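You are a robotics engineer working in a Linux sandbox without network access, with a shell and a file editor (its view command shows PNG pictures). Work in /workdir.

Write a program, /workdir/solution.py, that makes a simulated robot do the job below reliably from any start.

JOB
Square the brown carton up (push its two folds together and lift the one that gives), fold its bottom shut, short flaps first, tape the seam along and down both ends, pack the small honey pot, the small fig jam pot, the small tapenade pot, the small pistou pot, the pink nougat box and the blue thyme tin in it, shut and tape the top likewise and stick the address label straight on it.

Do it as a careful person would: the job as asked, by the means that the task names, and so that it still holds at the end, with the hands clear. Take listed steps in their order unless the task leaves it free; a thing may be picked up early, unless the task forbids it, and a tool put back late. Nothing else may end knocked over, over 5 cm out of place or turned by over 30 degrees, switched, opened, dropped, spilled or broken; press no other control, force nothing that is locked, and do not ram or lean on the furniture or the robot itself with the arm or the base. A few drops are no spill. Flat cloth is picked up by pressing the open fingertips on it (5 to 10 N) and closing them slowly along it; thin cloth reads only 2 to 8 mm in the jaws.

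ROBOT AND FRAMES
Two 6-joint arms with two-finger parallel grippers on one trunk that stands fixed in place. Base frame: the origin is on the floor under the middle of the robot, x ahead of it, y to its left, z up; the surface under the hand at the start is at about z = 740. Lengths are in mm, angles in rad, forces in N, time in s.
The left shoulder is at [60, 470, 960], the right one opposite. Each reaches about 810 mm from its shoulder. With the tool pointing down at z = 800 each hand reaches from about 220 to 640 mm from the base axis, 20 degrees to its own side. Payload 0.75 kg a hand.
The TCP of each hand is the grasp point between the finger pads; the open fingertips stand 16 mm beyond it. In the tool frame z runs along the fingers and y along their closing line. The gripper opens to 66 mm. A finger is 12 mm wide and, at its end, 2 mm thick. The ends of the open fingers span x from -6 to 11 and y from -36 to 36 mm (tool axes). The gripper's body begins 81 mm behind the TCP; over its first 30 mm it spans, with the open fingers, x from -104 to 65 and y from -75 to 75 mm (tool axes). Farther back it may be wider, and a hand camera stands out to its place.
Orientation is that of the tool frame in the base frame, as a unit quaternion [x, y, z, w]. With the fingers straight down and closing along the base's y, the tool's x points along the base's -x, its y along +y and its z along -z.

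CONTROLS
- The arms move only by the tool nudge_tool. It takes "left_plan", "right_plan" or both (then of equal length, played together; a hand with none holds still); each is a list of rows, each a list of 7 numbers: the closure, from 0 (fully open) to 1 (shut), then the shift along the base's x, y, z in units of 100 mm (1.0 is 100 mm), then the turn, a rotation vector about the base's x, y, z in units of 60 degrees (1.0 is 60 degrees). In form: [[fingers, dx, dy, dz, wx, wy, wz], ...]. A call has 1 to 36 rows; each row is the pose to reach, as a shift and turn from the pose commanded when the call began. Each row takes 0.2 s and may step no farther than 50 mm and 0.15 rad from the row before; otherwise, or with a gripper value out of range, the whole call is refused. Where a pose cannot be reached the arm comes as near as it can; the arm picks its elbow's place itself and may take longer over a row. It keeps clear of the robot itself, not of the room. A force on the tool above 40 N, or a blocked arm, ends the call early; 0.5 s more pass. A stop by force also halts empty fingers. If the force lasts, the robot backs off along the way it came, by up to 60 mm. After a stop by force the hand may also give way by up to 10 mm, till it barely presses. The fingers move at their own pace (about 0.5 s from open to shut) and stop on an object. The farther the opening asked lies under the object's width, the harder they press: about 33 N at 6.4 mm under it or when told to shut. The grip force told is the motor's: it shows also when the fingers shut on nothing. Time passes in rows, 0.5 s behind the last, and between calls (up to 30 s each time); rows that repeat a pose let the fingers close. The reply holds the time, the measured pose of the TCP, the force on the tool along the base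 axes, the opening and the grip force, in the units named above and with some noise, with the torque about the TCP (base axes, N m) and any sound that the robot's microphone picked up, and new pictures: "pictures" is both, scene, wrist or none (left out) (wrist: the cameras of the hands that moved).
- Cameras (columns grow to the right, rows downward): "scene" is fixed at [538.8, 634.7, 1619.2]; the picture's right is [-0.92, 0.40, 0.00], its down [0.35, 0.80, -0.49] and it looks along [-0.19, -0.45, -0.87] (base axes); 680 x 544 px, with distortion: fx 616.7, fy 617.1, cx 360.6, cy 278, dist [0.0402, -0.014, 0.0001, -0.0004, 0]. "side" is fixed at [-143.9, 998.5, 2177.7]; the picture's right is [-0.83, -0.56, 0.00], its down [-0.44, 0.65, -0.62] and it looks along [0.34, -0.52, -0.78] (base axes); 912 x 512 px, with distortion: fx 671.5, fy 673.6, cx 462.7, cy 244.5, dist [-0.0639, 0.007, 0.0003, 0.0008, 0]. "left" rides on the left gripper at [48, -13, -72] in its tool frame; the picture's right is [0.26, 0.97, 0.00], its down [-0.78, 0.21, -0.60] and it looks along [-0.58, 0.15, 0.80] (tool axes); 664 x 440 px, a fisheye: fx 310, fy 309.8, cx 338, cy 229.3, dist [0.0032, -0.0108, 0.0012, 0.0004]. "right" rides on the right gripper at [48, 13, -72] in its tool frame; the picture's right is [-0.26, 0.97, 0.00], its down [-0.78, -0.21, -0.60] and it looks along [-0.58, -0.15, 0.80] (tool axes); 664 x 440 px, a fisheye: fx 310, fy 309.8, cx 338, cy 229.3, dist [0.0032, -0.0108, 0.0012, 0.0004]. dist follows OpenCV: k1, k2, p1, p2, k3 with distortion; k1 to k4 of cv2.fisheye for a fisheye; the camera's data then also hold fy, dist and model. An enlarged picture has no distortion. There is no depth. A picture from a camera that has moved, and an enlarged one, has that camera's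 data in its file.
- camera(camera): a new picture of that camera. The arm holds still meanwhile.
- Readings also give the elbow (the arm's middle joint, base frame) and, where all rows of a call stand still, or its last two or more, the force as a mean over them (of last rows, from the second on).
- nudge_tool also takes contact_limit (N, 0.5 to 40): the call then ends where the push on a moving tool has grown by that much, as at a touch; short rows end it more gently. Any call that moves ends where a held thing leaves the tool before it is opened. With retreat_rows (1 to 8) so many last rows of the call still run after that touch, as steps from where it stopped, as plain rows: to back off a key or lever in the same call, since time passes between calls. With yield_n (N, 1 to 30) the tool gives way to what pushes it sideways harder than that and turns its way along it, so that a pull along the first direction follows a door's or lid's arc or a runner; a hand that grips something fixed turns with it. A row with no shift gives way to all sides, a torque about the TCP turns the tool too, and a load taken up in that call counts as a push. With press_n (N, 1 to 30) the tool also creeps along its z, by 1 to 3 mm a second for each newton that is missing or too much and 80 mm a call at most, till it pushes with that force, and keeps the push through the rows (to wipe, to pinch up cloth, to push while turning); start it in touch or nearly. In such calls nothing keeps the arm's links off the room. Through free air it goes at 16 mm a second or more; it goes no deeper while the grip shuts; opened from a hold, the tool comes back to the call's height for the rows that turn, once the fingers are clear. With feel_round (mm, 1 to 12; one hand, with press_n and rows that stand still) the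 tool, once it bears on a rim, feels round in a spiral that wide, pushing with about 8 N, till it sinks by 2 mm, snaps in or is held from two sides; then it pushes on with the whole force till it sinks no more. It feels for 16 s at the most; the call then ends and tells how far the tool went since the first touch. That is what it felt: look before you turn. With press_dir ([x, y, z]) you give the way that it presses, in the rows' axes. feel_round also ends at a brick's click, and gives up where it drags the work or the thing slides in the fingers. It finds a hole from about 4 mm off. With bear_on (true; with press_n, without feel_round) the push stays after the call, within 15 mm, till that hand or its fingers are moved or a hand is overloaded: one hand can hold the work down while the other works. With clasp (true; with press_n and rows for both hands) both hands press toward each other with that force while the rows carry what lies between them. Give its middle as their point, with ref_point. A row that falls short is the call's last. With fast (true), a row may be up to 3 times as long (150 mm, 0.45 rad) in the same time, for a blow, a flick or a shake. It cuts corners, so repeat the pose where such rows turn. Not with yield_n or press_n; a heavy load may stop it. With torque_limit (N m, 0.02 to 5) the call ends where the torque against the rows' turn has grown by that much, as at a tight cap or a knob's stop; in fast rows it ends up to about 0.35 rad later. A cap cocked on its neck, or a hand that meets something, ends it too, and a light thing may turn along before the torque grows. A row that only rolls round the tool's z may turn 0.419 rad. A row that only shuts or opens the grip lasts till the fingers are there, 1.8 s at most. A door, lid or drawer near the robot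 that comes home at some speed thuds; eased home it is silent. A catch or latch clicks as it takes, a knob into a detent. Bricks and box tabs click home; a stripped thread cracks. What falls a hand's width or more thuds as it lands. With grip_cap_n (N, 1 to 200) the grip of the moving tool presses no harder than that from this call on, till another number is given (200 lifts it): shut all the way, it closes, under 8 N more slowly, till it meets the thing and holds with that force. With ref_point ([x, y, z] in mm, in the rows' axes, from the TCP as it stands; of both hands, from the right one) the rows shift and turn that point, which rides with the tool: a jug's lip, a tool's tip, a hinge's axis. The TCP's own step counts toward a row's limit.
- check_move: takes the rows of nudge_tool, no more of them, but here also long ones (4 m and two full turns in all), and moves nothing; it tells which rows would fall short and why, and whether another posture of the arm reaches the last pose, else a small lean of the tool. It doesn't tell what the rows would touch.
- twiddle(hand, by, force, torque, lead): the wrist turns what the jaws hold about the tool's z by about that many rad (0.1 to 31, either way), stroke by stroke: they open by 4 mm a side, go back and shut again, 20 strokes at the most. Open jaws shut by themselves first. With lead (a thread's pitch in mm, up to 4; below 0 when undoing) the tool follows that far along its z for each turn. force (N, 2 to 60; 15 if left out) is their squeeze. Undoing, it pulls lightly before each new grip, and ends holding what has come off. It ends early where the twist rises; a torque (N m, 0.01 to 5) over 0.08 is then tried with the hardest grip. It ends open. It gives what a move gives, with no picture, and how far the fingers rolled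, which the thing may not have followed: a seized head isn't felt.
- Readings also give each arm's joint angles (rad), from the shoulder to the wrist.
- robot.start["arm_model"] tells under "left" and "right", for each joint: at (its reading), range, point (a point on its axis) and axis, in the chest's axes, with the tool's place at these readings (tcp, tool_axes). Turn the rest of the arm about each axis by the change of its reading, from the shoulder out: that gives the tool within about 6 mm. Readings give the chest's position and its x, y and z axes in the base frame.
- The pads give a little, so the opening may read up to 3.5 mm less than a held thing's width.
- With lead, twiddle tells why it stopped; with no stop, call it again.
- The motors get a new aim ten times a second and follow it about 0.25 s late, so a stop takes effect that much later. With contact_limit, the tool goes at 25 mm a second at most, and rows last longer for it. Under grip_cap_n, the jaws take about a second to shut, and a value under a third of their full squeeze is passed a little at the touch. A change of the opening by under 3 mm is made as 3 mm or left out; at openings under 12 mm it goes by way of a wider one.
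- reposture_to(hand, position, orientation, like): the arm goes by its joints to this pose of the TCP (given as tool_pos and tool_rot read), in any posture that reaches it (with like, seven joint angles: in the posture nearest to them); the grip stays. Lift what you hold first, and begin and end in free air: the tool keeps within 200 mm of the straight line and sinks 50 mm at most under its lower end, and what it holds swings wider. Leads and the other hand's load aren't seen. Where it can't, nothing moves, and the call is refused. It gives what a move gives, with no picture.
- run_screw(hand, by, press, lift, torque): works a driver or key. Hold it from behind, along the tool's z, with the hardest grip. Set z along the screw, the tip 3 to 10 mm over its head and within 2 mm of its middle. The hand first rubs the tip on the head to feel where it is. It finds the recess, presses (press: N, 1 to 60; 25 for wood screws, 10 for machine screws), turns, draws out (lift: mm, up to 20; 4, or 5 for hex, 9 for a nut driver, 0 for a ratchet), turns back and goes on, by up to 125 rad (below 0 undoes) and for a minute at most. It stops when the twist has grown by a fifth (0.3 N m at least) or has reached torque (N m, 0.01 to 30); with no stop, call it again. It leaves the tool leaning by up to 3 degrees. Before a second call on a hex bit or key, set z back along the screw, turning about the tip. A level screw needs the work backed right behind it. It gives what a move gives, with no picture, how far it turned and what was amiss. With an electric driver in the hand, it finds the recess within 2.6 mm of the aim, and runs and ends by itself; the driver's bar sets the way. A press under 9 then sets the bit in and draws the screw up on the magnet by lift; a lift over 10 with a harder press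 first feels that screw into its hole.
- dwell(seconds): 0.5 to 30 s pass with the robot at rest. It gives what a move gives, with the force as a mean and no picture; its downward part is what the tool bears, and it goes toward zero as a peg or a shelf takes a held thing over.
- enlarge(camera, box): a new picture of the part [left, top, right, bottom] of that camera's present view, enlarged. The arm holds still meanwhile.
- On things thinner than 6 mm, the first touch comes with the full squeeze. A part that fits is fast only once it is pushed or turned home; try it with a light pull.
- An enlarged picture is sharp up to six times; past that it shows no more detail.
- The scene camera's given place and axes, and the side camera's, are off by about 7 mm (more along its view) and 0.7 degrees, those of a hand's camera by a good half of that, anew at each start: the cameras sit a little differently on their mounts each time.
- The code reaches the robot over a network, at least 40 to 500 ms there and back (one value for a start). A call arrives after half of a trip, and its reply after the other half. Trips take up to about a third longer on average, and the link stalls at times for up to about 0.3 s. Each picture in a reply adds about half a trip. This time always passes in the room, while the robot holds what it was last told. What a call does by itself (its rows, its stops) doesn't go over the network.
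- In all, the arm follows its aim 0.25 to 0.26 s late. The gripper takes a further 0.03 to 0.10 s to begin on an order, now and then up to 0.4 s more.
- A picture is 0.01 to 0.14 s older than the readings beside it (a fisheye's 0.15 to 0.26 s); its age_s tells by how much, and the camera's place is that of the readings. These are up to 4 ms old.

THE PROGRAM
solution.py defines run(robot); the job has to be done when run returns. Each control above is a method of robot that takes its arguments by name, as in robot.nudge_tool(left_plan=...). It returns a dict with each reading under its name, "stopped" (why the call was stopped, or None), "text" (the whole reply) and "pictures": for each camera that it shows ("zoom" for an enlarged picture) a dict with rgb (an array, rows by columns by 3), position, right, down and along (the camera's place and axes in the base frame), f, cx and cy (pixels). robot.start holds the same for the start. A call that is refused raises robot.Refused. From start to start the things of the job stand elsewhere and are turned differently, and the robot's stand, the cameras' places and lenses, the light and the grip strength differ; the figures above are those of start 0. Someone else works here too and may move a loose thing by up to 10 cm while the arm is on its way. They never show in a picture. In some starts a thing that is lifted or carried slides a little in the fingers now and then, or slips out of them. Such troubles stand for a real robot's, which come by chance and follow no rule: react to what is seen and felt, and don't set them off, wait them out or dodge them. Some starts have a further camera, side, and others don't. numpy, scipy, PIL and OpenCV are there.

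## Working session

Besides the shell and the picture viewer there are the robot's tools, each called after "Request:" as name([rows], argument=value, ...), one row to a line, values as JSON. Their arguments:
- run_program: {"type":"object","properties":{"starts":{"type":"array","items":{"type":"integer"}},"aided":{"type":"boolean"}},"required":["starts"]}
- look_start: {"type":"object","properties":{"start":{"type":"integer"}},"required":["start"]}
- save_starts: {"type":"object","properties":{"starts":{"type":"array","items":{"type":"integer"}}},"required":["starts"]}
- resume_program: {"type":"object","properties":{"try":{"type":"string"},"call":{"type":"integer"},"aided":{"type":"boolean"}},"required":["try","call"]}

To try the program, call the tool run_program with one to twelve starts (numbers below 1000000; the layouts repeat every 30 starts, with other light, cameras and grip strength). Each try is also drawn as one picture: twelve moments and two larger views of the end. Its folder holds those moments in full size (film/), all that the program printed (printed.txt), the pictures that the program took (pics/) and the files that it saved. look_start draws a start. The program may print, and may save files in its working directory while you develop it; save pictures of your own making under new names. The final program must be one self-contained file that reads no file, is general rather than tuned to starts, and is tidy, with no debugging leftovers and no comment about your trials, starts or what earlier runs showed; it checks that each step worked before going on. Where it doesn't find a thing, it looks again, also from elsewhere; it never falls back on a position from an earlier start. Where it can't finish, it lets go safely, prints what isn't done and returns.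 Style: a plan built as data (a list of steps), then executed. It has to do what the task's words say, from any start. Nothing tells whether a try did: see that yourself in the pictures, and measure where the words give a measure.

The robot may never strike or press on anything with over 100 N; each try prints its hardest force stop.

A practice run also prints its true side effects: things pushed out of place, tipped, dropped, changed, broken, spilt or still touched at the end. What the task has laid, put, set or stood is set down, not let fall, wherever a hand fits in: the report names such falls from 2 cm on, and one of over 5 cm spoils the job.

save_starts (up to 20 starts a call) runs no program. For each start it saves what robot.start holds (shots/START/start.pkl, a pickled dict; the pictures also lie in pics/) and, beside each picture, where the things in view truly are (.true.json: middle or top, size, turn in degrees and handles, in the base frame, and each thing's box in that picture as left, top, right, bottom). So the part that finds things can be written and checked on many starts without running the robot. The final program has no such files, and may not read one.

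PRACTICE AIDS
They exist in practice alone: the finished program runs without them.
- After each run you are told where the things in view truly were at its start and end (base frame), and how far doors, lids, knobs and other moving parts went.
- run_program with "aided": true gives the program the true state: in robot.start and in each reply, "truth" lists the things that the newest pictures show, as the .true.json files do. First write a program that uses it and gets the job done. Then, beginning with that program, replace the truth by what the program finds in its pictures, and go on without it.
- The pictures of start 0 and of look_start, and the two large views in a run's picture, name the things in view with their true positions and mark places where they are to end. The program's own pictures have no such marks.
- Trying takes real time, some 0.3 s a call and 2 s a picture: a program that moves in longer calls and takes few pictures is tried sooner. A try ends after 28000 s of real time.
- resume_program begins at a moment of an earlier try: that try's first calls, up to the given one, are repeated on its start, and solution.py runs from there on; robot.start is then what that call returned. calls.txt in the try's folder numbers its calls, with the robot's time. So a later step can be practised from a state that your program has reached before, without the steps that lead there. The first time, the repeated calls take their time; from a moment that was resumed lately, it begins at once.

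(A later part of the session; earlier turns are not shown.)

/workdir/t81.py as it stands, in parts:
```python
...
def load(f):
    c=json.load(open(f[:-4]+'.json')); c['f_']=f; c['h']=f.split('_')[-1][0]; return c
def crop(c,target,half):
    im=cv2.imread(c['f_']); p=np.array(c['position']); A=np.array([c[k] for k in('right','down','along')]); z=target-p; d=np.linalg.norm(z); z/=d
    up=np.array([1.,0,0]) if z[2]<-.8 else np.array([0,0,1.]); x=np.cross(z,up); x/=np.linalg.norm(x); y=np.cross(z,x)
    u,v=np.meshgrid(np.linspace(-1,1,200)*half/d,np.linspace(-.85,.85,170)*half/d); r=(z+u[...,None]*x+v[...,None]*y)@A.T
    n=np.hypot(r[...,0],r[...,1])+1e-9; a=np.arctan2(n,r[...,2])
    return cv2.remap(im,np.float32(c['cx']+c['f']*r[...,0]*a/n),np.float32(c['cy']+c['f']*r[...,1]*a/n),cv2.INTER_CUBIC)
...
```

View /workdir/v/a.png

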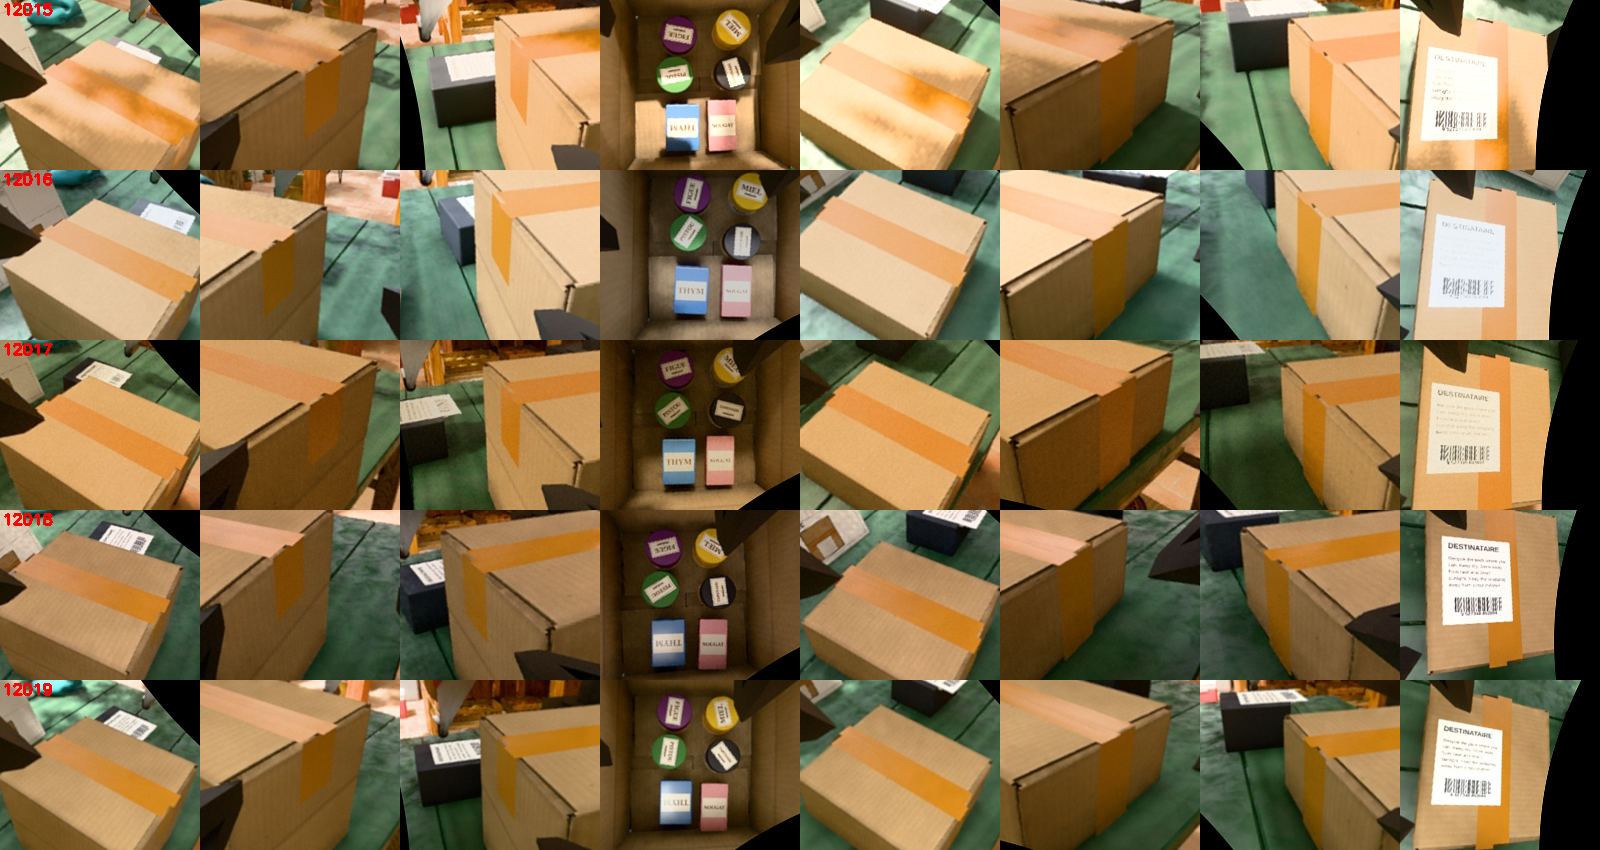

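```bash
cd /workdir && cat lib/h_plan.py lib/i_run.py && sed -n 1,25p solution.py && grep -n "not where it was" -B14 -A22 lib/g_job.py | sed -n 1,120p; cat t143.py
```

```text
# ---------------------------------------------------------------- the plan

def both(*row):
    return {'left': row, 'right': row}


PLAN = [
    ('find the flat carton', 'calibrate', {}),
    ('find the goods, the tape gun and the label', 'survey', {}),
    ('slide the flat carton clear', 'slide_flat', {}),
    ('square the carton up', 'square', {}),
    ('stand it on its top', 'tip', dict(place=vec(410, 30), axes=rot(Z, 90), contact=(0, -40, 0))),
    ('fold the short bottom flaps', 'fold_short', dict(most=128, tilts=both(45, 45, 38, 16), lean=both(0, 0, 0, 0), aside=both(0, 0, 0, 0))),
    ('turn the seam away from the robot', 'swing', dict(place=vec(402, -48))),
    ('fold the long bottom flaps', 'fold_long', dict(tilt=75, most=82, eye=1)),
    ('take the tape gun', 'take_gun', {}),
    ('tape the bottom', 'tape', dict(weight=25, lead=4, pitch=38)),
    ('put the tape gun back', 'stow_gun', {}),
    ('turn to the top', 'other_end', {}),
    ('lay the carton on its end wall', 'tip', dict(place=vec(390, 0), axes=rot(Y, 90), contact=(-40, 0, -15))),
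    ('stand it on its bottom', 'tip', dict(place=vec(392, 28), axes=EYE3, contact=(-45, 0, 30))),
    ('push it toward the goods', 'shove', dict(hand='right', place=BY_GOODS, slope=30)),
    ('pack the honey pot', 'pack', dict(name='honey pot', spot=(65, -31), grips=[(342, 21, -8)])),
    ('pack the fig jam pot', 'pack', dict(name='fig jam pot', spot=(65, 31), grips=[(30, 24, 4)])),
    ('pack the tapenade pot', 'pack', dict(name='tapenade pot', spot=(7, -33), grips=[(150, -18, 12)])),
    ('pack the pistou pot', 'pack', dict(name='pistou pot', spot=(7, 33), grips=[(210, -18, -12)])),
    ('pack the nougat box', 'pack', dict(name='nougat box', spot=(-62, -27), grips=[(180, 9, 12), (0, -30, -10)])),
    ('pack the thyme tin', 'pack', dict(name='thyme tin', spot=(-62, 27), grips=[(180, 9, -12), (0, -30, 10)])),
    ('push it back if it has been shifted', 'shove', dict(hand='right', place=BY_GOODS, slope=30)),
    ('bend the left top flap out of the way', 'spread', {}),
    ('fold the short top flaps', 'fold_short', dict(most=112, tilts={'left': (0, -3, 0, 6), 'right': (35, 37, 36, 32)},
                                                    lean={'left': (20, 10, 3, 3), 'right': (20, 15, 7, 7)},
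                                                    aside={'left': (15, -8, -4, -4), 'right': (-20, -10, -7, -7)})),
    ('push the carton toward the tape gun', 'shove', dict(hand='left', place=BY_GUN, slope=13)),
    ('fold the long top flaps', 'fold_long', dict(tilt=60, most=61, eye=-1)),
    ('take the tape gun', 'take_gun', {}),
    ('tape the top', 'tape', dict(weight=20, lead=10, pitch=42)),
    ('put the tape gun back', 'stow_gun', {}),
    ('stick the label on', 'stick_label', {}),
    ('take the hands away', 'park', dict(hands=HANDS)),
]


def run(robot):
    job = Job(robot)
    for k, step in enumerate(PLAN):
        if not job.attempt(*step):
            job.give_up()
            print('Not done:', '; '.join(title for title, _, _ in PLAN[k:]))
            return
    print('The carton is packed, taped and labelled.')
"""Squares, folds, tapes, packs and labels a carton with two soft arms.

The hands' cameras first use the flat carton to calibrate the arms. The steps in PLAN then run in order; each one looks
before it acts, checks its result, and is tried again if it fails.
"""
import copy
from contextlib import suppress
from itertools import product

import cv2
import numpy as np
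from scipy.sparse.csgraph import dijkstra
from scipy.spatial.transform import Rotation

# ---------------------------------------------------------------- geometry (mm, degrees)

X, Y, Z = np.eye(3)
EYE3 = np.eye(3)
HANDS = ('left', 'right')
SIDE = {'left': 1, 'right': -1}
OTHER = {'left': 'right', 'right': 'left'}
TABLE = 740.0


class Trouble(Exception):
349-        origin = origin + axes @ vec(-min(10, roll), aside, up - (GUN_RIM @ G.T)[:, 2].min())
350-        return origin + G @ GUN_HOLD, G @ GUN_GRIP
351-
352-    def take_gun(self):
353-        arm = self.arms['right']
354-        if arm.load:
355-            self.put_gun()
356-        self.see_gun(self.gun, (110, 110, 45), 320)
357-        p, R = self.gun_pose(0, 0, 0)
358-        self.travel('right', (p + 90 * Z, R, .3), (p, R))
359-        self.go(right=(p + 55 * Z, R))
360-        self.settle('right')
361-        seen = place_gun(self.view('right'), self.gun, (12, 12, 4))
362-        if seen is None:
363:            raise Trouble('the tape gun is not where it was')
364-        if self.gun_home is None or self.stowed and norm((seen - self.gun_home)[:2]) > 35:
365-            self.gun_home = seen
366-        self.gun, self.stowed = seen, False
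367-        p, R = self.gun_pose(0, 0, 0)
368-        self.go(right=[(p + 30 * Z, R), (p, R)], step=12)
369-        self.go(right=(p, R, 1), hold=3, limits={'grip_cap_n': 200})
370-        if not 18 < arm.gap < 28:
371-            raise Trouble('the hand missed the tape gun')
372-        del self.things['gun']
373-        self.nod = self.slid = 0
374-        arm.cargo = (np.vstack([box_skin(b) for b in GUN_BOXES]) - GUN_HOLD) @ GUN_GRIP
375-        self.go(right=[self.gun_pose(*r) for r in GUN_ROLL[1:]], step=10, turn=4)
376-        arm.load = .4, GUN_GRIP.T @ vec(85, 15, -3)
377-        self.go(right=self.gun_pose(75, 35, -14, 100), step=10)
378-        self.gun = self.gun_home - GUN_CREEP
379-
380-    def put_gun(self):
381-        arm = self.arms['right']
382-        self.go(right=self.gun_pose(*GUN_ROLL[-1], 25), step=15)
383-        self.go(right=self.gun_pose(*GUN_ROLL[-1]), step=6)
384-        arm.unload()
385-        self.go(right=[self.gun_pose(*r) for r in GUN_ROLL[-2::-1]], step=10, turn=4)
--
639-                   for turn in range(0, 360, 20 if size is POT else 180)]
640-        turn, grip, _ = max(options, key=lambda o: self.ease('left', way(place, *o[:2]), [name, 'board']) - abs(wrap(place[2] + o[0])) / 20000 - .03 * o[2])
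641-        above, hover, *rest = way(place, turn, grip)
642-        if self.ease('left', [above, rest[0]], [name, 'board']) < -.16:
643-            self.turn_over(name)
644-            raise Trouble(f'the {name} stood too near other things')
645-        self.travel('left', above, *rest, hand(end, carton.axes, grip))
646-        self.go(left=hover, step=15)
647-        self.settle('left')
648-        seen = place_good(self.view('left'), name, place, 30, BOARD)
649-        if seen is None and self.doubted is not None and norm((place - self.doubted)[:2]) < 4:
650-            seen = place
651-        if seen is None or norm((seen - place)[:2]) > 14 or abs(wrap(seen[2] - place[2], 180)) > 12:
652-            self.doubted = place
653:            raise Trouble(f'the {name} is not where it was')
654-        place = vec(*seen[:2], place[2] + wrap(seen[2] - place[2], 180))
655-        _, hover, down, *carry = way(place, turn, grip)
656-        self.go(left=[hover, down], step=8)
657-        self.grasp(name, size[1], box_skin(good_box(name, place), 15))
658-        inside = (arm.skin(arm.follow([*carry, hand(end, carton.axes, grip)], arm.q)[-1:], size[1] + 8)[0] - carton.middle) @ carton.axes
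659-        inside = inside[inside[:, 2] < RIM + FLAP]
660-        middle = end - carton.axes @ ((inside.min(0) + inside.max(0)) / 2 * [1, 1, 0])
661-        try:
662-            self.go(left=[*carry, hand(middle, carton.axes, grip, 205)])
663-            self.settle('left')
664-            self.go(left=[hand(p, carton.axes, grip, up) for p, up in ((middle, 56), (end, 50), (end, 10))], step=12)
665-            self.go(left=hand(end, carton.axes, grip, -5), step=4)
666-            if self.lag('left')[2] > 16:
667-                raise Trouble(f'the {name} does not reach the floor of the carton')
668-        except Trouble:
669-            here = arm.pose()[0]
670-            if arm.load:
671-                back = carry[:1] + [w for w in carry[1:] if norm((w[0] - down[0])[:2]) < norm((here - down[0])[:2])]
672-                self.go(left=[(vec(*here[:2], back[-1][0][2]), None), *back[::-1], down], step=15)
673-            elif abs(here[1] - carton.middle[1]) < WIDE + 40:
674-                self.packed.add(name)
675-            self.release(size[1] + 12)
import sys,glob,json,os,re,cv2,numpy as np
exec(open('t81.py').read().split('for s in sys.argv')[0])
s=sys.argv[2]; t=np.array(eval(sys.argv[3]),float); half=float(sys.argv[4]); row=[]
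for n in sys.argv[5:]:
    c=load(glob.glob('runs/%03d_start%s/pics/%03d_*.png'%(run,s,int(n)))[0]); im=cv2.resize(crop(c,t,half),None,fx=1.3,fy=1.3,interpolation=cv2.INTER_CUBIC); cv2.putText(im,n,(2,14),0,.5,(0,0,255),2); row.append(im)
while len(row)%6: row.append(row[0]*0)
cv2.imwrite('v/a.png',np.vstack([np.hstack(row[i:i+6]) for i in range(0,len(row),6)]))
```

```bash
cd /workdir && export OMP_NUM_THREADS=1 && cat > t153.py <<'E'
# top-down crops of the board in the left camera's close pictures of an unaided run
import sys,glob,json,os,cv2,numpy as np
sys.argv=['x','140']; exec(open('t81.py').read().split('for s in sys.argv')[0])
def ortho(c,t,half=150,n=190):
    im=cv2.imread(c['f_']); p=np.array(c['position']); A=np.array([c[k] for k in('right','down','along')])
    u,v=np.meshgrid(np.linspace(half,-half,n),np.linspace(half,-half,n)); r=(np.stack([t[0]+v,t[1]+u,0*u+t[2]],-1)-p)@A.T
    m=np.hypot(r[...,0],r[...,1])+1e-9; a=np.arctan2(m,r[...,2])
    return cv2.remap(im,np.float32(c['cx']+c['f']*r[...,0]*a/m),np.float32(c['cy']+c['f']*r[...,1]*a/m),cv2.INTER_CUBIC)
rows=[]
for s,t in ((12014,(471,353)),(12016,(398,380)),(12018,(438,373)),(12019,(469,402)),(12015,(461,408))):
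    t=np.array([*t,785.]); C=[load(f) for f in sorted(glob.glob('runs/140_start%d/pics/*left.png'%s))]
    C=[c for c in C if np.hypot(*(np.array(c['position'])-t)[:2])<210 and c['position'][1]>215 and int(os.path.basename(c['f_'])[:3])>250]
    k={12018:8}.get(s,0); row=[]
    for c in C[k:k+8]:
        im=ortho(c,t); cv2.putText(im,'%d %s'%(s,os.path.basename(c['f_'])[:3]),(2,14),0,.45,(0,0,255),2); row.append(im)
    while len(row)<8: row.append(np.zeros((190,190,3),np.uint8))
    rows.append(np.hstack(row))
cv2.imwrite('v/a.png',np.vstack(rows))
E
python3 t153.py; grep -n "def attempt" -A32 lib/g_job.py
```

```text
26:    def attempt(self, title, method, args):
27-        """Do a step. If it fails, take the hands back, look at the carton again and try anew. Tells whether it worked."""
28-        for again in range(5):
29-            try:
30-                if again:
31-                    self.recover()
32-                getattr(self, method)(**args)
33-                return True
34-            except Trouble as trouble:
35-                print(f'Could not {title}: {trouble}.')
36-        return False
37-
38-    def recover(self):
39-        free = ['right'] if self.holding else HANDS
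40-        for h in free:
41-            self.withdraw(h)
42-        if self.carton and not self.holding:
43-            self.see_carton('left')
44-
45-    def give_up(self):
46-        """Put the tape gun down if it is held, and take the hands away."""
47-        acts = [(self.put_gun, ())] * (self.arms['right'].load is not None) + [(self.withdraw, (h,)) for h in HANDS] + [(self.park, (HANDS,))]
48-        for act, args in acts:
49-            try:
50-                act(*args)
51-            except Trouble as trouble:
52-                print(f'While letting go: {trouble}.')
53-
54-    def park(self, hands):
55-        for h in hands:
56-            self.travel(h, tip_at(vec(340, 340 * SIDE[h], 980), DOWN, 0))
57-
58-    def pinch_flap(self, hand, pose):
```

View /workdir/v/a.png

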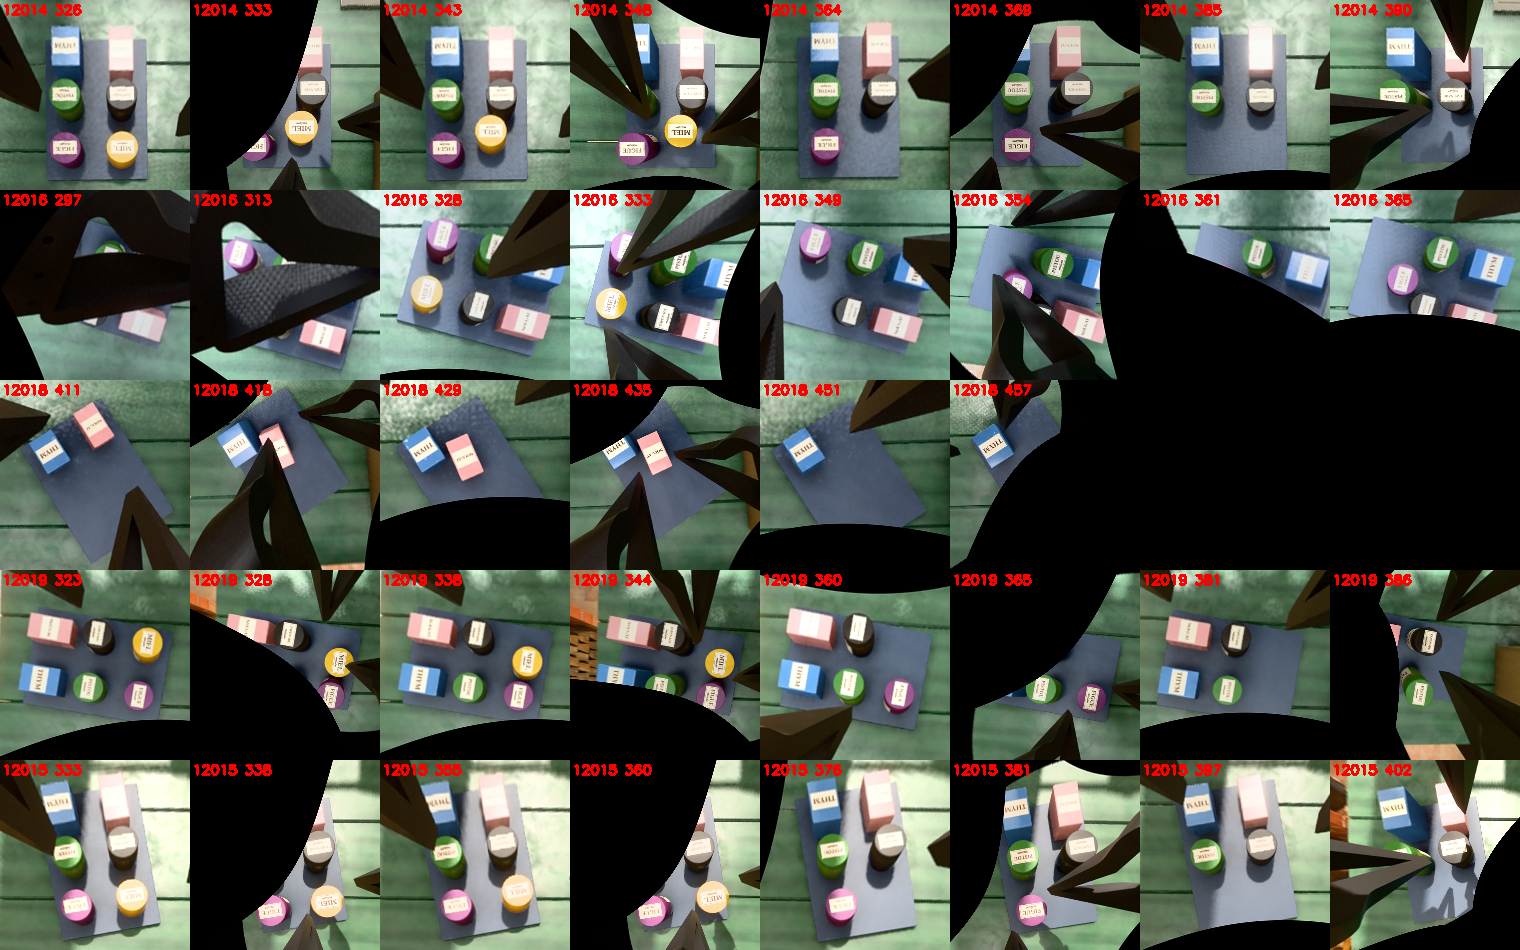

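Request:
run_program(starts=[12002,12007,12020,12021,12022,12023,12024,12025,12026,12027,12028,12029])

```text
start 12002: the program ran to its end; ended at 1399 s after 659 calls; force stops 0; side effects: none; picture: runs/141_start12002/film.png
truly, at the start (base frame, mm): brown carton middle [457.0, 126.0, 742.0], turned -86.0 degrees; small honey pot middle [547.0, 310.0, 769.0], turned 156.0 degrees; brown carton inside top [417.0, 123.0, 838.0], turned -86.0 degrees; small fig jam pot middle [467.0, 345.0, 769.0], turned 156.0 degrees; small tapenade pot middle [580.0, 385.0, 769.0], turned 156.0 degrees; small pistou pot middle [500.0, 420.0, 769.0], turned 156.0 degrees; pink nougat box middle [613.0, 460.0, 762.0], turned 156.0 degrees; blue thyme tin middle [532.0, 495.0, 765.0], turned 156.0 degrees; address label middle [564.0, -255.0, 815.0], turned -95.0 degrees; brown carton back bottom flap middle [376.0, -70.0, 752.0], turned to 0.0 degrees (shut 90.0, open 0.0); brown carton left bottom flap middle [366.0, 130.0, 749.0], turned to 0.0 degrees (shut 90.0, open 0.0); brown carton front bottom flap middle [363.0, 119.0, 742.0], turned to 0.0 degrees (shut 90.0, open 0.0); brown carton right bottom flap middle [380.0, -80.0, 745.0], turned to -0.0 degrees (shut 90.0, open 0.0); brown carton back wall middle [470.0, -64.0, 752.0], turned to 178.0 degrees (shut 90.0, open 0.0); brown carton left wall middle [456.0, 136.0, 749.0], turned to 2.0 degrees (shut 90.0, open 0.0); brown carton right wall middle [470.0, -74.0, 745.0], turned to 2.0 degrees (shut 90.0, open 0.0)
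truly, at the end (base frame, mm): brown carton middle [399.0, 65.0, 787.0], turned 0.0 degrees; small honey pot middle [468.0, -69.0, 768.0], turned 35.0 degrees; brown carton inside top [399.0, -32.0, 748.0], turned 0.0 degrees; small fig jam pot middle [471.0, -2.0, 768.0], turned 156.0 degrees; small tapenade pot middle [406.0, -71.0, 768.0], turned 3.0 degrees; small pistou pot middle [413.0, 4.0, 768.0], turned 157.0 degrees; pink nougat box middle [338.0, -61.0, 761.0], turned 90.0 degrees; blue thyme tin middle [338.0, -4.0, 764.0], turned 88.0 degrees; address label middle [405.0, 3.0, 835.0], turned -90.0 degrees; red tape gun middle [479.0, -406.0, 769.0], turned 0.0 degrees; brown carton back wall middle [404.0, -129.0, 787.0], turned to 91.6 degrees (shut 90.0, open 0.0); brown carton back top flap middle [404.0, -81.0, 833.0], turned to 90.1 degrees (shut 90.0, open 0.0); preserves board middle [540.0, 403.0, 744.0], turned 156.0 degrees; label feeder middle [592.0, -257.0, 777.0], turned -95.0 degrees; brown carton left top flap middle [343.0, -31.0, 829.0], turned to 90.0 degrees (shut 90.0, open 0.0); brown carton front top flap middle [399.0, 17.0, 833.0], turned to 90.2 degrees (shut 90.0, open 0.0)
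truly, parts that move: brown carton back bottom flap turns from 90 (shut) to 0 (open) degrees: 0 at the start, -0.1 to 90.3 on the way, 90 at the end; brown carton left bottom flap turns from 90 (shut) to 0 (open) degrees: 0 at the start, 0 to 125.4 on the way, 89.8 at the end; brown carton front bottom flap turns from 90 (shut) to 0 (open) degrees: 0 at the start, -2.7 to 90.4 on the way, 90 at the end; brown carton right bottom flap turns from 90 (shut) to 0 (open) degrees: -0 at the start, -0 to 123 on the way, 89.8 at the end; brown carton back wall turns from 90 (shut) to 0 (open) degrees: 178 at the start, 45 to 178 on the way, 91.6 at the end; brown carton left wall turns from 90 (shut) to 0 (open) degrees: 2 at the start, 2 to 135 on the way, 88.4 at the end; brown carton right wall turns from 90 (shut) to 0 (open) degrees: 2 at the start, 2 to 135 on the way, 88.4 at the end; brown carton back top flap turns from 90 (shut) to 0 (open) degrees: 0 at the start, -1.1 to 90.3 on the way, 90.1 at the end
Could not tape the bottom: the tape (seam) is not to be seen.
The carton is packed, taped and labelled.

start 12007: the program ran to its end; ended at 1069 s after 573 calls; force stops 0; side effects: none; picture: runs/141_start12007/film.png
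truly, at the start (base frame, mm): brown carton middle [390.0, 75.0, 742.0], turned -90.0 degrees; small honey pot middle [499.0, 408.0, 769.0], turned -88.0 degrees; brown carton inside top [350.0, 75.0, 838.0], turned -90.0 degrees; small fig jam pot middle [503.0, 320.0, 769.0], turned -88.0 degrees; small tapenade pot middle [417.0, 405.0, 769.0], turned -88.0 degrees; small pistou pot middle [421.0, 317.0, 769.0], turned -88.0 degrees; pink nougat box middle [335.0, 402.0, 762.0], turned -88.0 degrees; blue thyme tin middle [339.0, 314.0, 765.0], turned -88.0 degrees; address label middle [442.0, -315.0, 815.0], turned -90.0 degrees; brown carton left bottom flap middle [300.0, 85.0, 749.0], turned to 0.0 degrees (shut 90.0, open 0.0); brown carton back bottom flap middle [296.0, -115.0, 752.0], turned to 0.0 degrees (shut 90.0, open 0.0); brown carton front bottom flap middle [296.0, 75.0, 742.0], turned to 0.0 degrees (shut 90.0, open 0.0); preserves board middle [419.0, 361.0, 744.0], turned -88.0 degrees; brown carton left wall middle [390.0, 85.0, 749.0], turned to 2.0 degrees (shut 90.0, open 0.0); brown carton back wall middle [390.0, -115.0, 752.0], turned to 178.0 degrees (shut 90.0, open 0.0); brown carton left top flap middle [480.0, 85.0, 749.0], turned to 0.0 degrees (shut 90.0, open 0.0)
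truly, at the end (base frame, mm): brown carton middle [401.0, 64.0, 787.0], turned 0.0 degrees; small honey pot middle [479.0, -76.0, 768.0], turned 137.0 degrees; brown carton inside top [400.0, -33.0, 748.0], turned 0.0 degrees; small fig jam pot middle [471.0, 1.0, 768.0], turned -68.0 degrees; small tapenade pot middle [416.0, -73.0, 768.0], turned -90.0 degrees; small pistou pot middle [415.0, 4.0, 768.0], turned -87.0 degrees; pink nougat box middle [346.0, -63.0, 761.0], turned -91.0 degrees; blue thyme tin middle [346.0, -4.0, 764.0], turned -91.0 degrees; address label middle [403.0, 4.0, 835.0], turned -90.0 degrees; label feeder middle [470.0, -315.0, 777.0], turned -90.0 degrees; red tape gun middle [388.0, -449.0, 769.0], turned 0.0 degrees; preserves board middle [419.0, 361.0, 744.0], turned -88.0 degrees; brown carton back wall middle [406.0, -130.0, 787.0], turned to 92.0 degrees (shut 90.0, open 0.0); brown carton back top flap middle [406.0, -81.0, 833.0], turned to 90.2 degrees (shut 90.0, open 0.0); brown carton left top flap middle [345.0, -31.0, 829.0], turned to 90.0 degrees (shut 90.0, open 0.0); brown carton front top flap middle [400.0, 16.0, 833.0], turned to 90.2 degrees (shut 90.0, open 0.0)
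truly, parts that move: brown carton left bottom flap turns from 90 (shut) to 0 (open) degrees: 0 at the start, 0 to 124.9 on the way, 89.8 at the end; brown carton back bottom flap turns from 90 (shut) to 0 (open) degrees: 0 at the start, -0.2 to 90.3 on the way, 90 at the end; brown carton front bottom flap turns from 90 (shut) to 0 (open) degrees: 0 at the start, -1.3 to 90.3 on the way, 90 at the end; brown carton left wall turns from 90 (shut) to 0 (open) degrees: 2 at the start, 2 to 135 on the way, 88 at the end; brown carton back wall turns from 90 (shut) to 0 (open) degrees: 178 at the start, 45 to 178 on the way, 92 at the end; brown carton left top flap turns from 90 (shut) to 0 (open) degrees: 0 at the start, 0 to 106.7 on the way, 90 at the end; brown carton back top flap turns from 90 (shut) to 0 (open) degrees: 0 at the start, -1.6 to 90.3 on the way, 90.2 at the end; brown carton front top flap turns from 90 (shut) to 0 (open) degrees: 0 at the start, -14.3 to 90.3 on the way, 90.2 at the end
The carton is packed, taped and labelled.

start 12020: the program ran to its end; ended at 1174 s after 583 calls; force stops 0; side effects: none; picture: runs/141_start12020/film.png
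truly, at the start (base frame, mm): brown carton middle [397.0, 91.0, 742.0], turned -82.0 degrees; small honey pot middle [548.0, 367.0, 769.0], turned -95.0 degrees; brown carton inside top [358.0, 86.0, 838.0], turned -82.0 degrees; small fig jam pot middle [541.0, 279.0, 769.0], turned -95.0 degrees; small tapenade pot middle [467.0, 374.0, 769.0], turned -95.0 degrees; small pistou pot middle [460.0, 286.0, 769.0], turned -95.0 degrees; pink nougat box middle [385.0, 380.0, 762.0], turned -95.0 degrees; blue thyme tin middle [378.0, 293.0, 765.0], turned -95.0 degrees; address label middle [519.0, -304.0, 815.0], turned -85.0 degrees; brown carton left bottom flap middle [307.0, 89.0, 749.0], turned to 0.0 degrees (shut 90.0, open 0.0); brown carton front bottom flap middle [304.0, 79.0, 742.0], turned to 0.0 degrees (shut 90.0, open 0.0); brown carton back bottom flap middle [329.0, -109.0, 752.0], turned to 0.0 degrees (shut 90.0, open 0.0); brown carton right bottom flap middle [334.0, -119.0, 745.0], turned to -0.0 degrees (shut 90.0, open 0.0); brown carton left wall middle [396.0, 101.0, 749.0], turned to 2.0 degrees (shut 90.0, open 0.0); brown carton back wall middle [422.0, -97.0, 752.0], turned to 178.0 degrees (shut 90.0, open 0.0); brown carton right wall middle [423.0, -107.0, 745.0], turned to 2.0 degrees (shut 90.0, open 0.0)
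truly, at the end (base frame, mm): brown carton middle [403.0, 70.0, 787.0], turned 0.0 degrees; small honey pot middle [481.0, -65.0, 768.0], turned -134.0 degrees; small fig jam pot middle [471.0, 3.0, 768.0], turned -54.0 degrees; small tapenade pot middle [418.0, -71.0, 768.0], turned -106.0 degrees; small pistou pot middle [414.0, 7.0, 768.0], turned -34.0 degrees; pink nougat box middle [348.0, -58.0, 761.0], turned -89.0 degrees; blue thyme tin middle [347.0, -3.0, 764.0], turned -90.0 degrees; address label middle [408.0, 9.0, 835.0], turned -90.0 degrees; preserves board middle [463.0, 330.0, 744.0], turned -95.0 degrees; red tape gun middle [443.0, -453.0, 769.0], turned 1.0 degrees; label feeder middle [547.0, -301.0, 777.0], turned -85.0 degrees; brown carton back wall middle [410.0, -124.0, 787.0], turned to 91.9 degrees (shut 90.0, open 0.0); brown carton back top flap middle [410.0, -76.0, 833.0], turned to 90.1 degrees (shut 90.0, open 0.0); brown carton left top flap middle [348.0, -26.0, 829.0], turned to 90.0 degrees (shut 90.0, open 0.0); brown carton front top flap middle [403.0, 21.0, 833.0], turned to 90.2 degrees (shut 90.0, open 0.0); brown carton right top flap middle [465.0, -28.0, 829.0], turned to 90.0 degrees (shut 90.0, open 0.0)
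truly, parts that move: brown carton left bottom flap turns from 90 (shut) to 0 (open) degrees: 0 at the start, 0 to 124.7 on the way, 89.8 at the end; brown carton front bottom flap turns from 90 (shut) to 0 (open) degrees: 0 at the start, -1.7 to 90.4 on the way, 90 at the end; brown carton back bottom flap turns from 90 (shut) to 0 (open) degrees: 0 at the start, -0.2 to 90.3 on the way, 90 at the end; brown carton right bottom flap turns from 90 (shut) to 0 (open) degrees: -0 at the start, -0 to 123.4 on the way, 89.8 at the end; brown carton left wall turns from 90 (shut) to 0 (open) degrees: 2 at the start, 2 to 135 on the way, 88.1 at the end; brown carton back wall turns from 90 (shut) to 0 (open) degrees: 178 at the start, 45 to 178 on the way, 91.9 at the end; brown carton right wall turns from 90 (shut) to 0 (open) degrees: 2 at the start, 2 to 135 on the way, 88.1 at the end; brown carton right top flap turns from 90 (shut) to 0 (open) degrees: -0 at the start, -0 to 109.8 on the way, 90 at the end
Could not pack the thyme tin: the thyme tin is not where it was.
The carton is packed, taped and labelled.

start 12021: the program ran to its end; ended at 1275 s after 589 calls; force stops 0; side effects: none; picture: runs/141_start12021/film.png
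truly, at the start (base frame, mm): brown carton middle [431.0, 132.0, 742.0], turned -97.0 degrees; small honey pot middle [534.0, 410.0, 769.0], turned -104.0 degrees; brown carton inside top [392.0, 137.0, 838.0], turned -97.0 degrees; small fig jam pot middle [513.0, 324.0, 769.0], turned -104.0 degrees; small tapenade pot middle [454.0, 429.0, 769.0], turned -104.0 degrees; small pistou pot middle [433.0, 344.0, 769.0], turned -104.0 degrees; pink nougat box middle [374.0, 448.0, 762.0], turned -104.0 degrees; blue thyme tin middle [354.0, 363.0, 765.0], turned -104.0 degrees; address label middle [482.0, -257.0, 815.0], turned -91.0 degrees; brown carton back bottom flap middle [315.0, -45.0, 752.0], turned to 0.0 degrees (shut 90.0, open 0.0); brown carton right bottom flap middle [318.0, -56.0, 745.0], turned to -0.0 degrees (shut 90.0, open 0.0); brown carton back wall middle [408.0, -57.0, 752.0], turned to 178.0 degrees (shut 90.0, open 0.0); brown carton right wall middle [407.0, -67.0, 745.0], turned to 2.0 degrees (shut 90.0, open 0.0); brown carton left bottom flap middle [343.0, 153.0, 749.0], turned to 0.0 degrees (shut 90.0, open 0.0); brown carton front bottom flap middle [338.0, 143.0, 742.0], turned to 0.0 degrees (shut 90.0, open 0.0); brown carton left wall middle [432.0, 142.0, 749.0], turned to 2.0 degrees (shut 90.0, open 0.0)
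truly, at the end (base frame, mm): brown carton middle [402.0, 64.0, 787.0], turned 0.0 degrees; small honey pot middle [475.0, -68.0, 768.0], turned 137.0 degrees; brown carton inside top [403.0, -33.0, 748.0], turned 0.0 degrees; small fig jam pot middle [472.0, -1.0, 768.0], turned -82.0 degrees; small tapenade pot middle [414.0, -74.0, 768.0], turned -115.0 degrees; small pistou pot middle [416.0, 4.0, 768.0], turned -82.0 degrees; pink nougat box middle [344.0, -66.0, 761.0], turned -88.0 degrees; blue thyme tin middle [344.0, -11.0, 764.0], turned -88.0 degrees; address label middle [410.0, 2.0, 835.0], turned -89.0 degrees; red tape gun middle [447.0, -408.0, 769.0], turned 3.0 degrees; preserves board middle [444.0, 386.0, 744.0], turned -104.0 degrees; label feeder middle [510.0, -258.0, 777.0], turned -91.0 degrees; brown carton back wall middle [410.0, -130.0, 787.0], turned to 92.0 degrees (shut 90.0, open 0.0); brown carton back top flap middle [410.0, -82.0, 833.0], turned to 90.1 degrees (shut 90.0, open 0.0); brown carton left top flap middle [347.0, -32.0, 829.0], turned to 90.0 degrees (shut 90.0, open 0.0); brown carton front top flap middle [402.0, 16.0, 833.0], turned to 90.2 degrees (shut 90.0, open 0.0)
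truly, parts that move: brown carton back bottom flap turns from 90 (shut) to 0 (open) degrees: 0 at the start, -0.1 to 90.3 on the way, 90 at the end; brown carton right bottom flap turns from 90 (shut) to 0 (open) degrees: -0 at the start, -0 to 123.6 on the way, 89.8 at the end; brown carton back wall turns from 90 (shut) to 0 (open) degrees: 178 at the start, 45 to 178 on the way, 92 at the end; brown carton right wall turns from 90 (shut) to 0 (open) degrees: 2 at the start, 2 to 135 on the way, 88 at the end; brown carton left bottom flap turns from 90 (shut) to 0 (open) degrees: 0 at the start, 0 to 124 on the way, 89.8 at the end; brown carton front bottom flap turns from 90 (shut) to 0 (open) degrees: 0 at the start, -2.1 to 90.4 on the way, 90 at the end; brown carton left wall turns from 90 (shut) to 0 (open) degrees: 2 at the start, 2 to 135 on the way, 88 at the end; brown carton back top flap turns from 90 (shut) to 0 (open) degrees: 0 at the start, -0.9 to 90.3 on the way, 90.1 at the end
Could not pack the honey pot: the honey pot is not where it was.
The carton is packed, taped and labelled.

start 12022: the program ran to its end; ended at 1169 s after 574 calls; force stops 0; side effects: none; picture: runs/141_start12022/film.png
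truly, at the start (base frame, mm): brown carton middle [451.0, 119.0, 742.0], turned -99.0 degrees; small honey pot middle [547.0, 390.0, 769.0], turned -134.0 degrees; brown carton inside top [412.0, 125.0, 838.0], turned -99.0 degrees; small fig jam pot middle [486.0, 327.0, 769.0], turned -134.0 degrees; small tapenade pot middle [488.0, 447.0, 769.0], turned -134.0 degrees; small pistou pot middle [427.0, 384.0, 769.0], turned -134.0 degrees; pink nougat box middle [428.0, 504.0, 762.0], turned -134.0 degrees; blue thyme tin middle [367.0, 440.0, 765.0], turned -134.0 degrees; address label middle [518.0, -257.0, 815.0], turned -91.0 degrees; brown carton back bottom flap middle [328.0, -54.0, 752.0], turned to 0.0 degrees (shut 90.0, open 0.0); brown carton right bottom flap middle [331.0, -64.0, 745.0], turned to -0.0 degrees (shut 90.0, open 0.0); brown carton left bottom flap middle [364.0, 143.0, 749.0], turned to 0.0 degrees (shut 90.0, open 0.0); brown carton front bottom flap middle [359.0, 134.0, 742.0], turned to 0.0 degrees (shut 90.0, open 0.0); brown carton back wall middle [421.0, -69.0, 752.0], turned to 178.0 degrees (shut 90.0, open 0.0); brown carton left wall middle [453.0, 129.0, 749.0], turned to 2.0 degrees (shut 90.0, open 0.0); brown carton back top flap middle [514.0, -84.0, 752.0], turned to 0.0 degrees (shut 90.0, open 0.0)
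truly, at the end (base frame, mm): brown carton middle [404.0, 65.0, 787.0], turned 1.0 degrees; small honey pot middle [478.0, -65.0, 768.0], turned 126.0 degrees; brown carton inside top [406.0, -32.0, 748.0], turned 1.0 degrees; small fig jam pot middle [474.0, 1.0, 768.0], turned 148.0 degrees; small tapenade pot middle [420.0, -77.0, 768.0], turned -143.0 degrees; small pistou pot middle [418.0, 5.0, 768.0], turned -172.0 degrees; pink nougat box middle [349.0, -62.0, 761.0], turned -89.0 degrees; blue thyme tin middle [348.0, -7.0, 764.0], turned -89.0 degrees; address label middle [412.0, 5.0, 835.0], turned -89.0 degrees; red tape gun middle [442.0, -397.0, 769.0], turned 1.0 degrees; preserves board middle [457.0, 415.0, 744.0], turned -134.0 degrees; brown carton back wall middle [413.0, -129.0, 787.0], turned to 91.6 degrees (shut 90.0, open 0.0); label feeder middle [546.0, -258.0, 777.0], turned -91.0 degrees; brown carton back top flap middle [412.0, -80.0, 833.0], turned to 90.1 degrees (shut 90.0, open 0.0); brown carton left top flap middle [350.0, -32.0, 829.0], turned to 90.0 degrees (shut 90.0, open 0.0); brown carton front top flap middle [405.0, 17.0, 833.0], turned to 90.2 degrees (shut 90.0, open 0.0)
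truly, parts that move: brown carton back bottom flap turns from 90 (shut) to 0 (open) degrees: 0 at the start, -0.1 to 90.3 on the way, 90 at the end; brown carton right bottom flap turns from 90 (shut) to 0 (open) degrees: -0 at the start, -0 to 124.5 on the way, 89.8 at the end; brown carton left bottom flap turns from 90 (shut) to 0 (open) degrees: 0 at the start, 0 to 124.3 on the way, 89.8 at the end; brown carton front bottom flap turns from 90 (shut) to 0 (open) degrees: 0 at the start, -1.7 to 90.4 on the way, 90 at the end; brown carton back wall turns from 90 (shut) to 0 (open) degrees: 178 at the start, 45 to 178 on the way, 91.6 at the end; brown carton left wall turns from 90 (shut) to 0 (open) degrees: 2 at the start, 2 to 135 on the way, 88.4 at the end; brown carton back top flap turns from 90 (shut) to 0 (open) degrees: 0 at the start, -0.9 to 90.3 on the way, 90.1 at the end; brown carton right wall turns from 90 (shut) to 0 (open) degrees: 2 at the start, 2 to 91.5 on the way, 88.4 at the end
The carton is packed, taped and labelled.

start 12023: the program ran to its end; ended at 1081 s after 584 calls; force stops 0; side effects: none; picture: runs/141_start12023/film.png
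truly, at the start (base frame, mm): brown carton middle [440.0, 125.0, 742.0], turned -90.0 degrees; small honey pot middle [445.0, 290.0, 769.0], turned -177.0 degrees; brown carton inside top [400.0, 125.0, 838.0], turned -90.0 degrees; small fig jam pot middle [358.0, 286.0, 769.0], turned -177.0 degrees; small tapenade pot middle [441.0, 372.0, 769.0], turned -177.0 degrees; small pistou pot middle [353.0, 367.0, 769.0], turned -177.0 degrees; pink nougat box middle [437.0, 454.0, 762.0], turned -177.0 degrees; blue thyme tin middle [349.0, 449.0, 765.0], turned -177.0 degrees; address label middle [492.0, -265.0, 815.0], turned -90.0 degrees; brown carton back bottom flap middle [346.0, -65.0, 752.0], turned to 0.0 degrees (shut 90.0, open 0.0); brown carton left bottom flap middle [350.0, 135.0, 749.0], turned to 0.0 degrees (shut 90.0, open 0.0); brown carton front bottom flap middle [346.0, 125.0, 742.0], turned to 0.0 degrees (shut 90.0, open 0.0); brown carton right bottom flap middle [350.0, -75.0, 745.0], turned to -0.0 degrees (shut 90.0, open 0.0); brown carton back wall middle [440.0, -65.0, 752.0], turned to 178.0 degrees (shut 90.0, open 0.0); brown carton left wall middle [440.0, 135.0, 749.0], turned to 2.0 degrees (shut 90.0, open 0.0); preserves board middle [397.0, 370.0, 744.0], turned -177.0 degrees
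truly, at the end (base frame, mm): brown carton middle [401.0, 67.0, 787.0], turned 0.0 degrees; small honey pot middle [475.0, -68.0, 768.0], turned 143.0 degrees; brown carton inside top [402.0, -30.0, 748.0], turned 0.0 degrees; small fig jam pot middle [470.0, -2.0, 768.0], turned -157.0 degrees; small tapenade pot middle [417.0, -72.0, 768.0], turned -143.0 degrees; small pistou pot middle [415.0, 4.0, 768.0], turned -176.0 degrees; pink nougat box middle [343.0, -64.0, 761.0], turned -97.0 degrees; blue thyme tin middle [342.0, -3.0, 764.0], turned 89.0 degrees; address label middle [401.0, 10.0, 835.0], turned -89.0 degrees; preserves board middle [397.0, 370.0, 744.0], turned -177.0 degrees; red tape gun middle [445.0, -396.0, 769.0], turned 1.0 degrees; label feeder middle [520.0, -265.0, 777.0], turned -90.0 degrees; brown carton back wall middle [408.0, -127.0, 787.0], turned to 91.7 degrees (shut 90.0, open 0.0); brown carton back top flap middle [408.0, -79.0, 833.0], turned to 90.1 degrees (shut 90.0, open 0.0); brown carton left top flap middle [346.0, -29.0, 829.0], turned to 90.0 degrees (shut 90.0, open 0.0); brown carton front top flap middle [402.0, 19.0, 833.0], turned to 90.2 degrees (shut 90.0, open 0.0)
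truly, parts that move: brown carton back bottom flap turns from 90 (shut) to 0 (open) degrees: 0 at the start, 0 to 90.3 on the way, 90 at the end; brown carton left bottom flap turns from 90 (shut) to 0 (open) degrees: 0 at the start, 0 to 124.4 on the way, 89.8 at the end; brown carton front bottom flap turns from 90 (shut) to 0 (open) degrees: 0 at the start, -1 to 90.4 on the way, 90 at the end; brown carton right bottom flap turns from 90 (shut) to 0 (open) degrees: -0 at the start, -0 to 123.4 on the way, 89.8 at the end; brown carton back wall turns from 90 (shut) to 0 (open) degrees: 178 at the start, 45 to 178 on the way, 91.7 at the end; brown carton left wall turns from 90 (shut) to 0 (open) degrees: 2 at the start, 2 to 135 on the way, 88.3 at the end; brown carton right wall turns from 90 (shut) to 0 (open) degrees: 2 at the start, 2 to 135 on the way, 88.3 at the end; brown carton back top flap turns from 90 (shut) to 0 (open) degrees: 0 at the start, -0.3 to 90.3 on the way, 90.1 at the end
Could not pack the tapenade pot: the tapenade pot is not where it was.
The carton is packed, taped and labelled.

start 12024: the program ran to its end; ended at 1165 s after 579 calls; force stops 0; side effects: none; picture: runs/141_start12024/film.png
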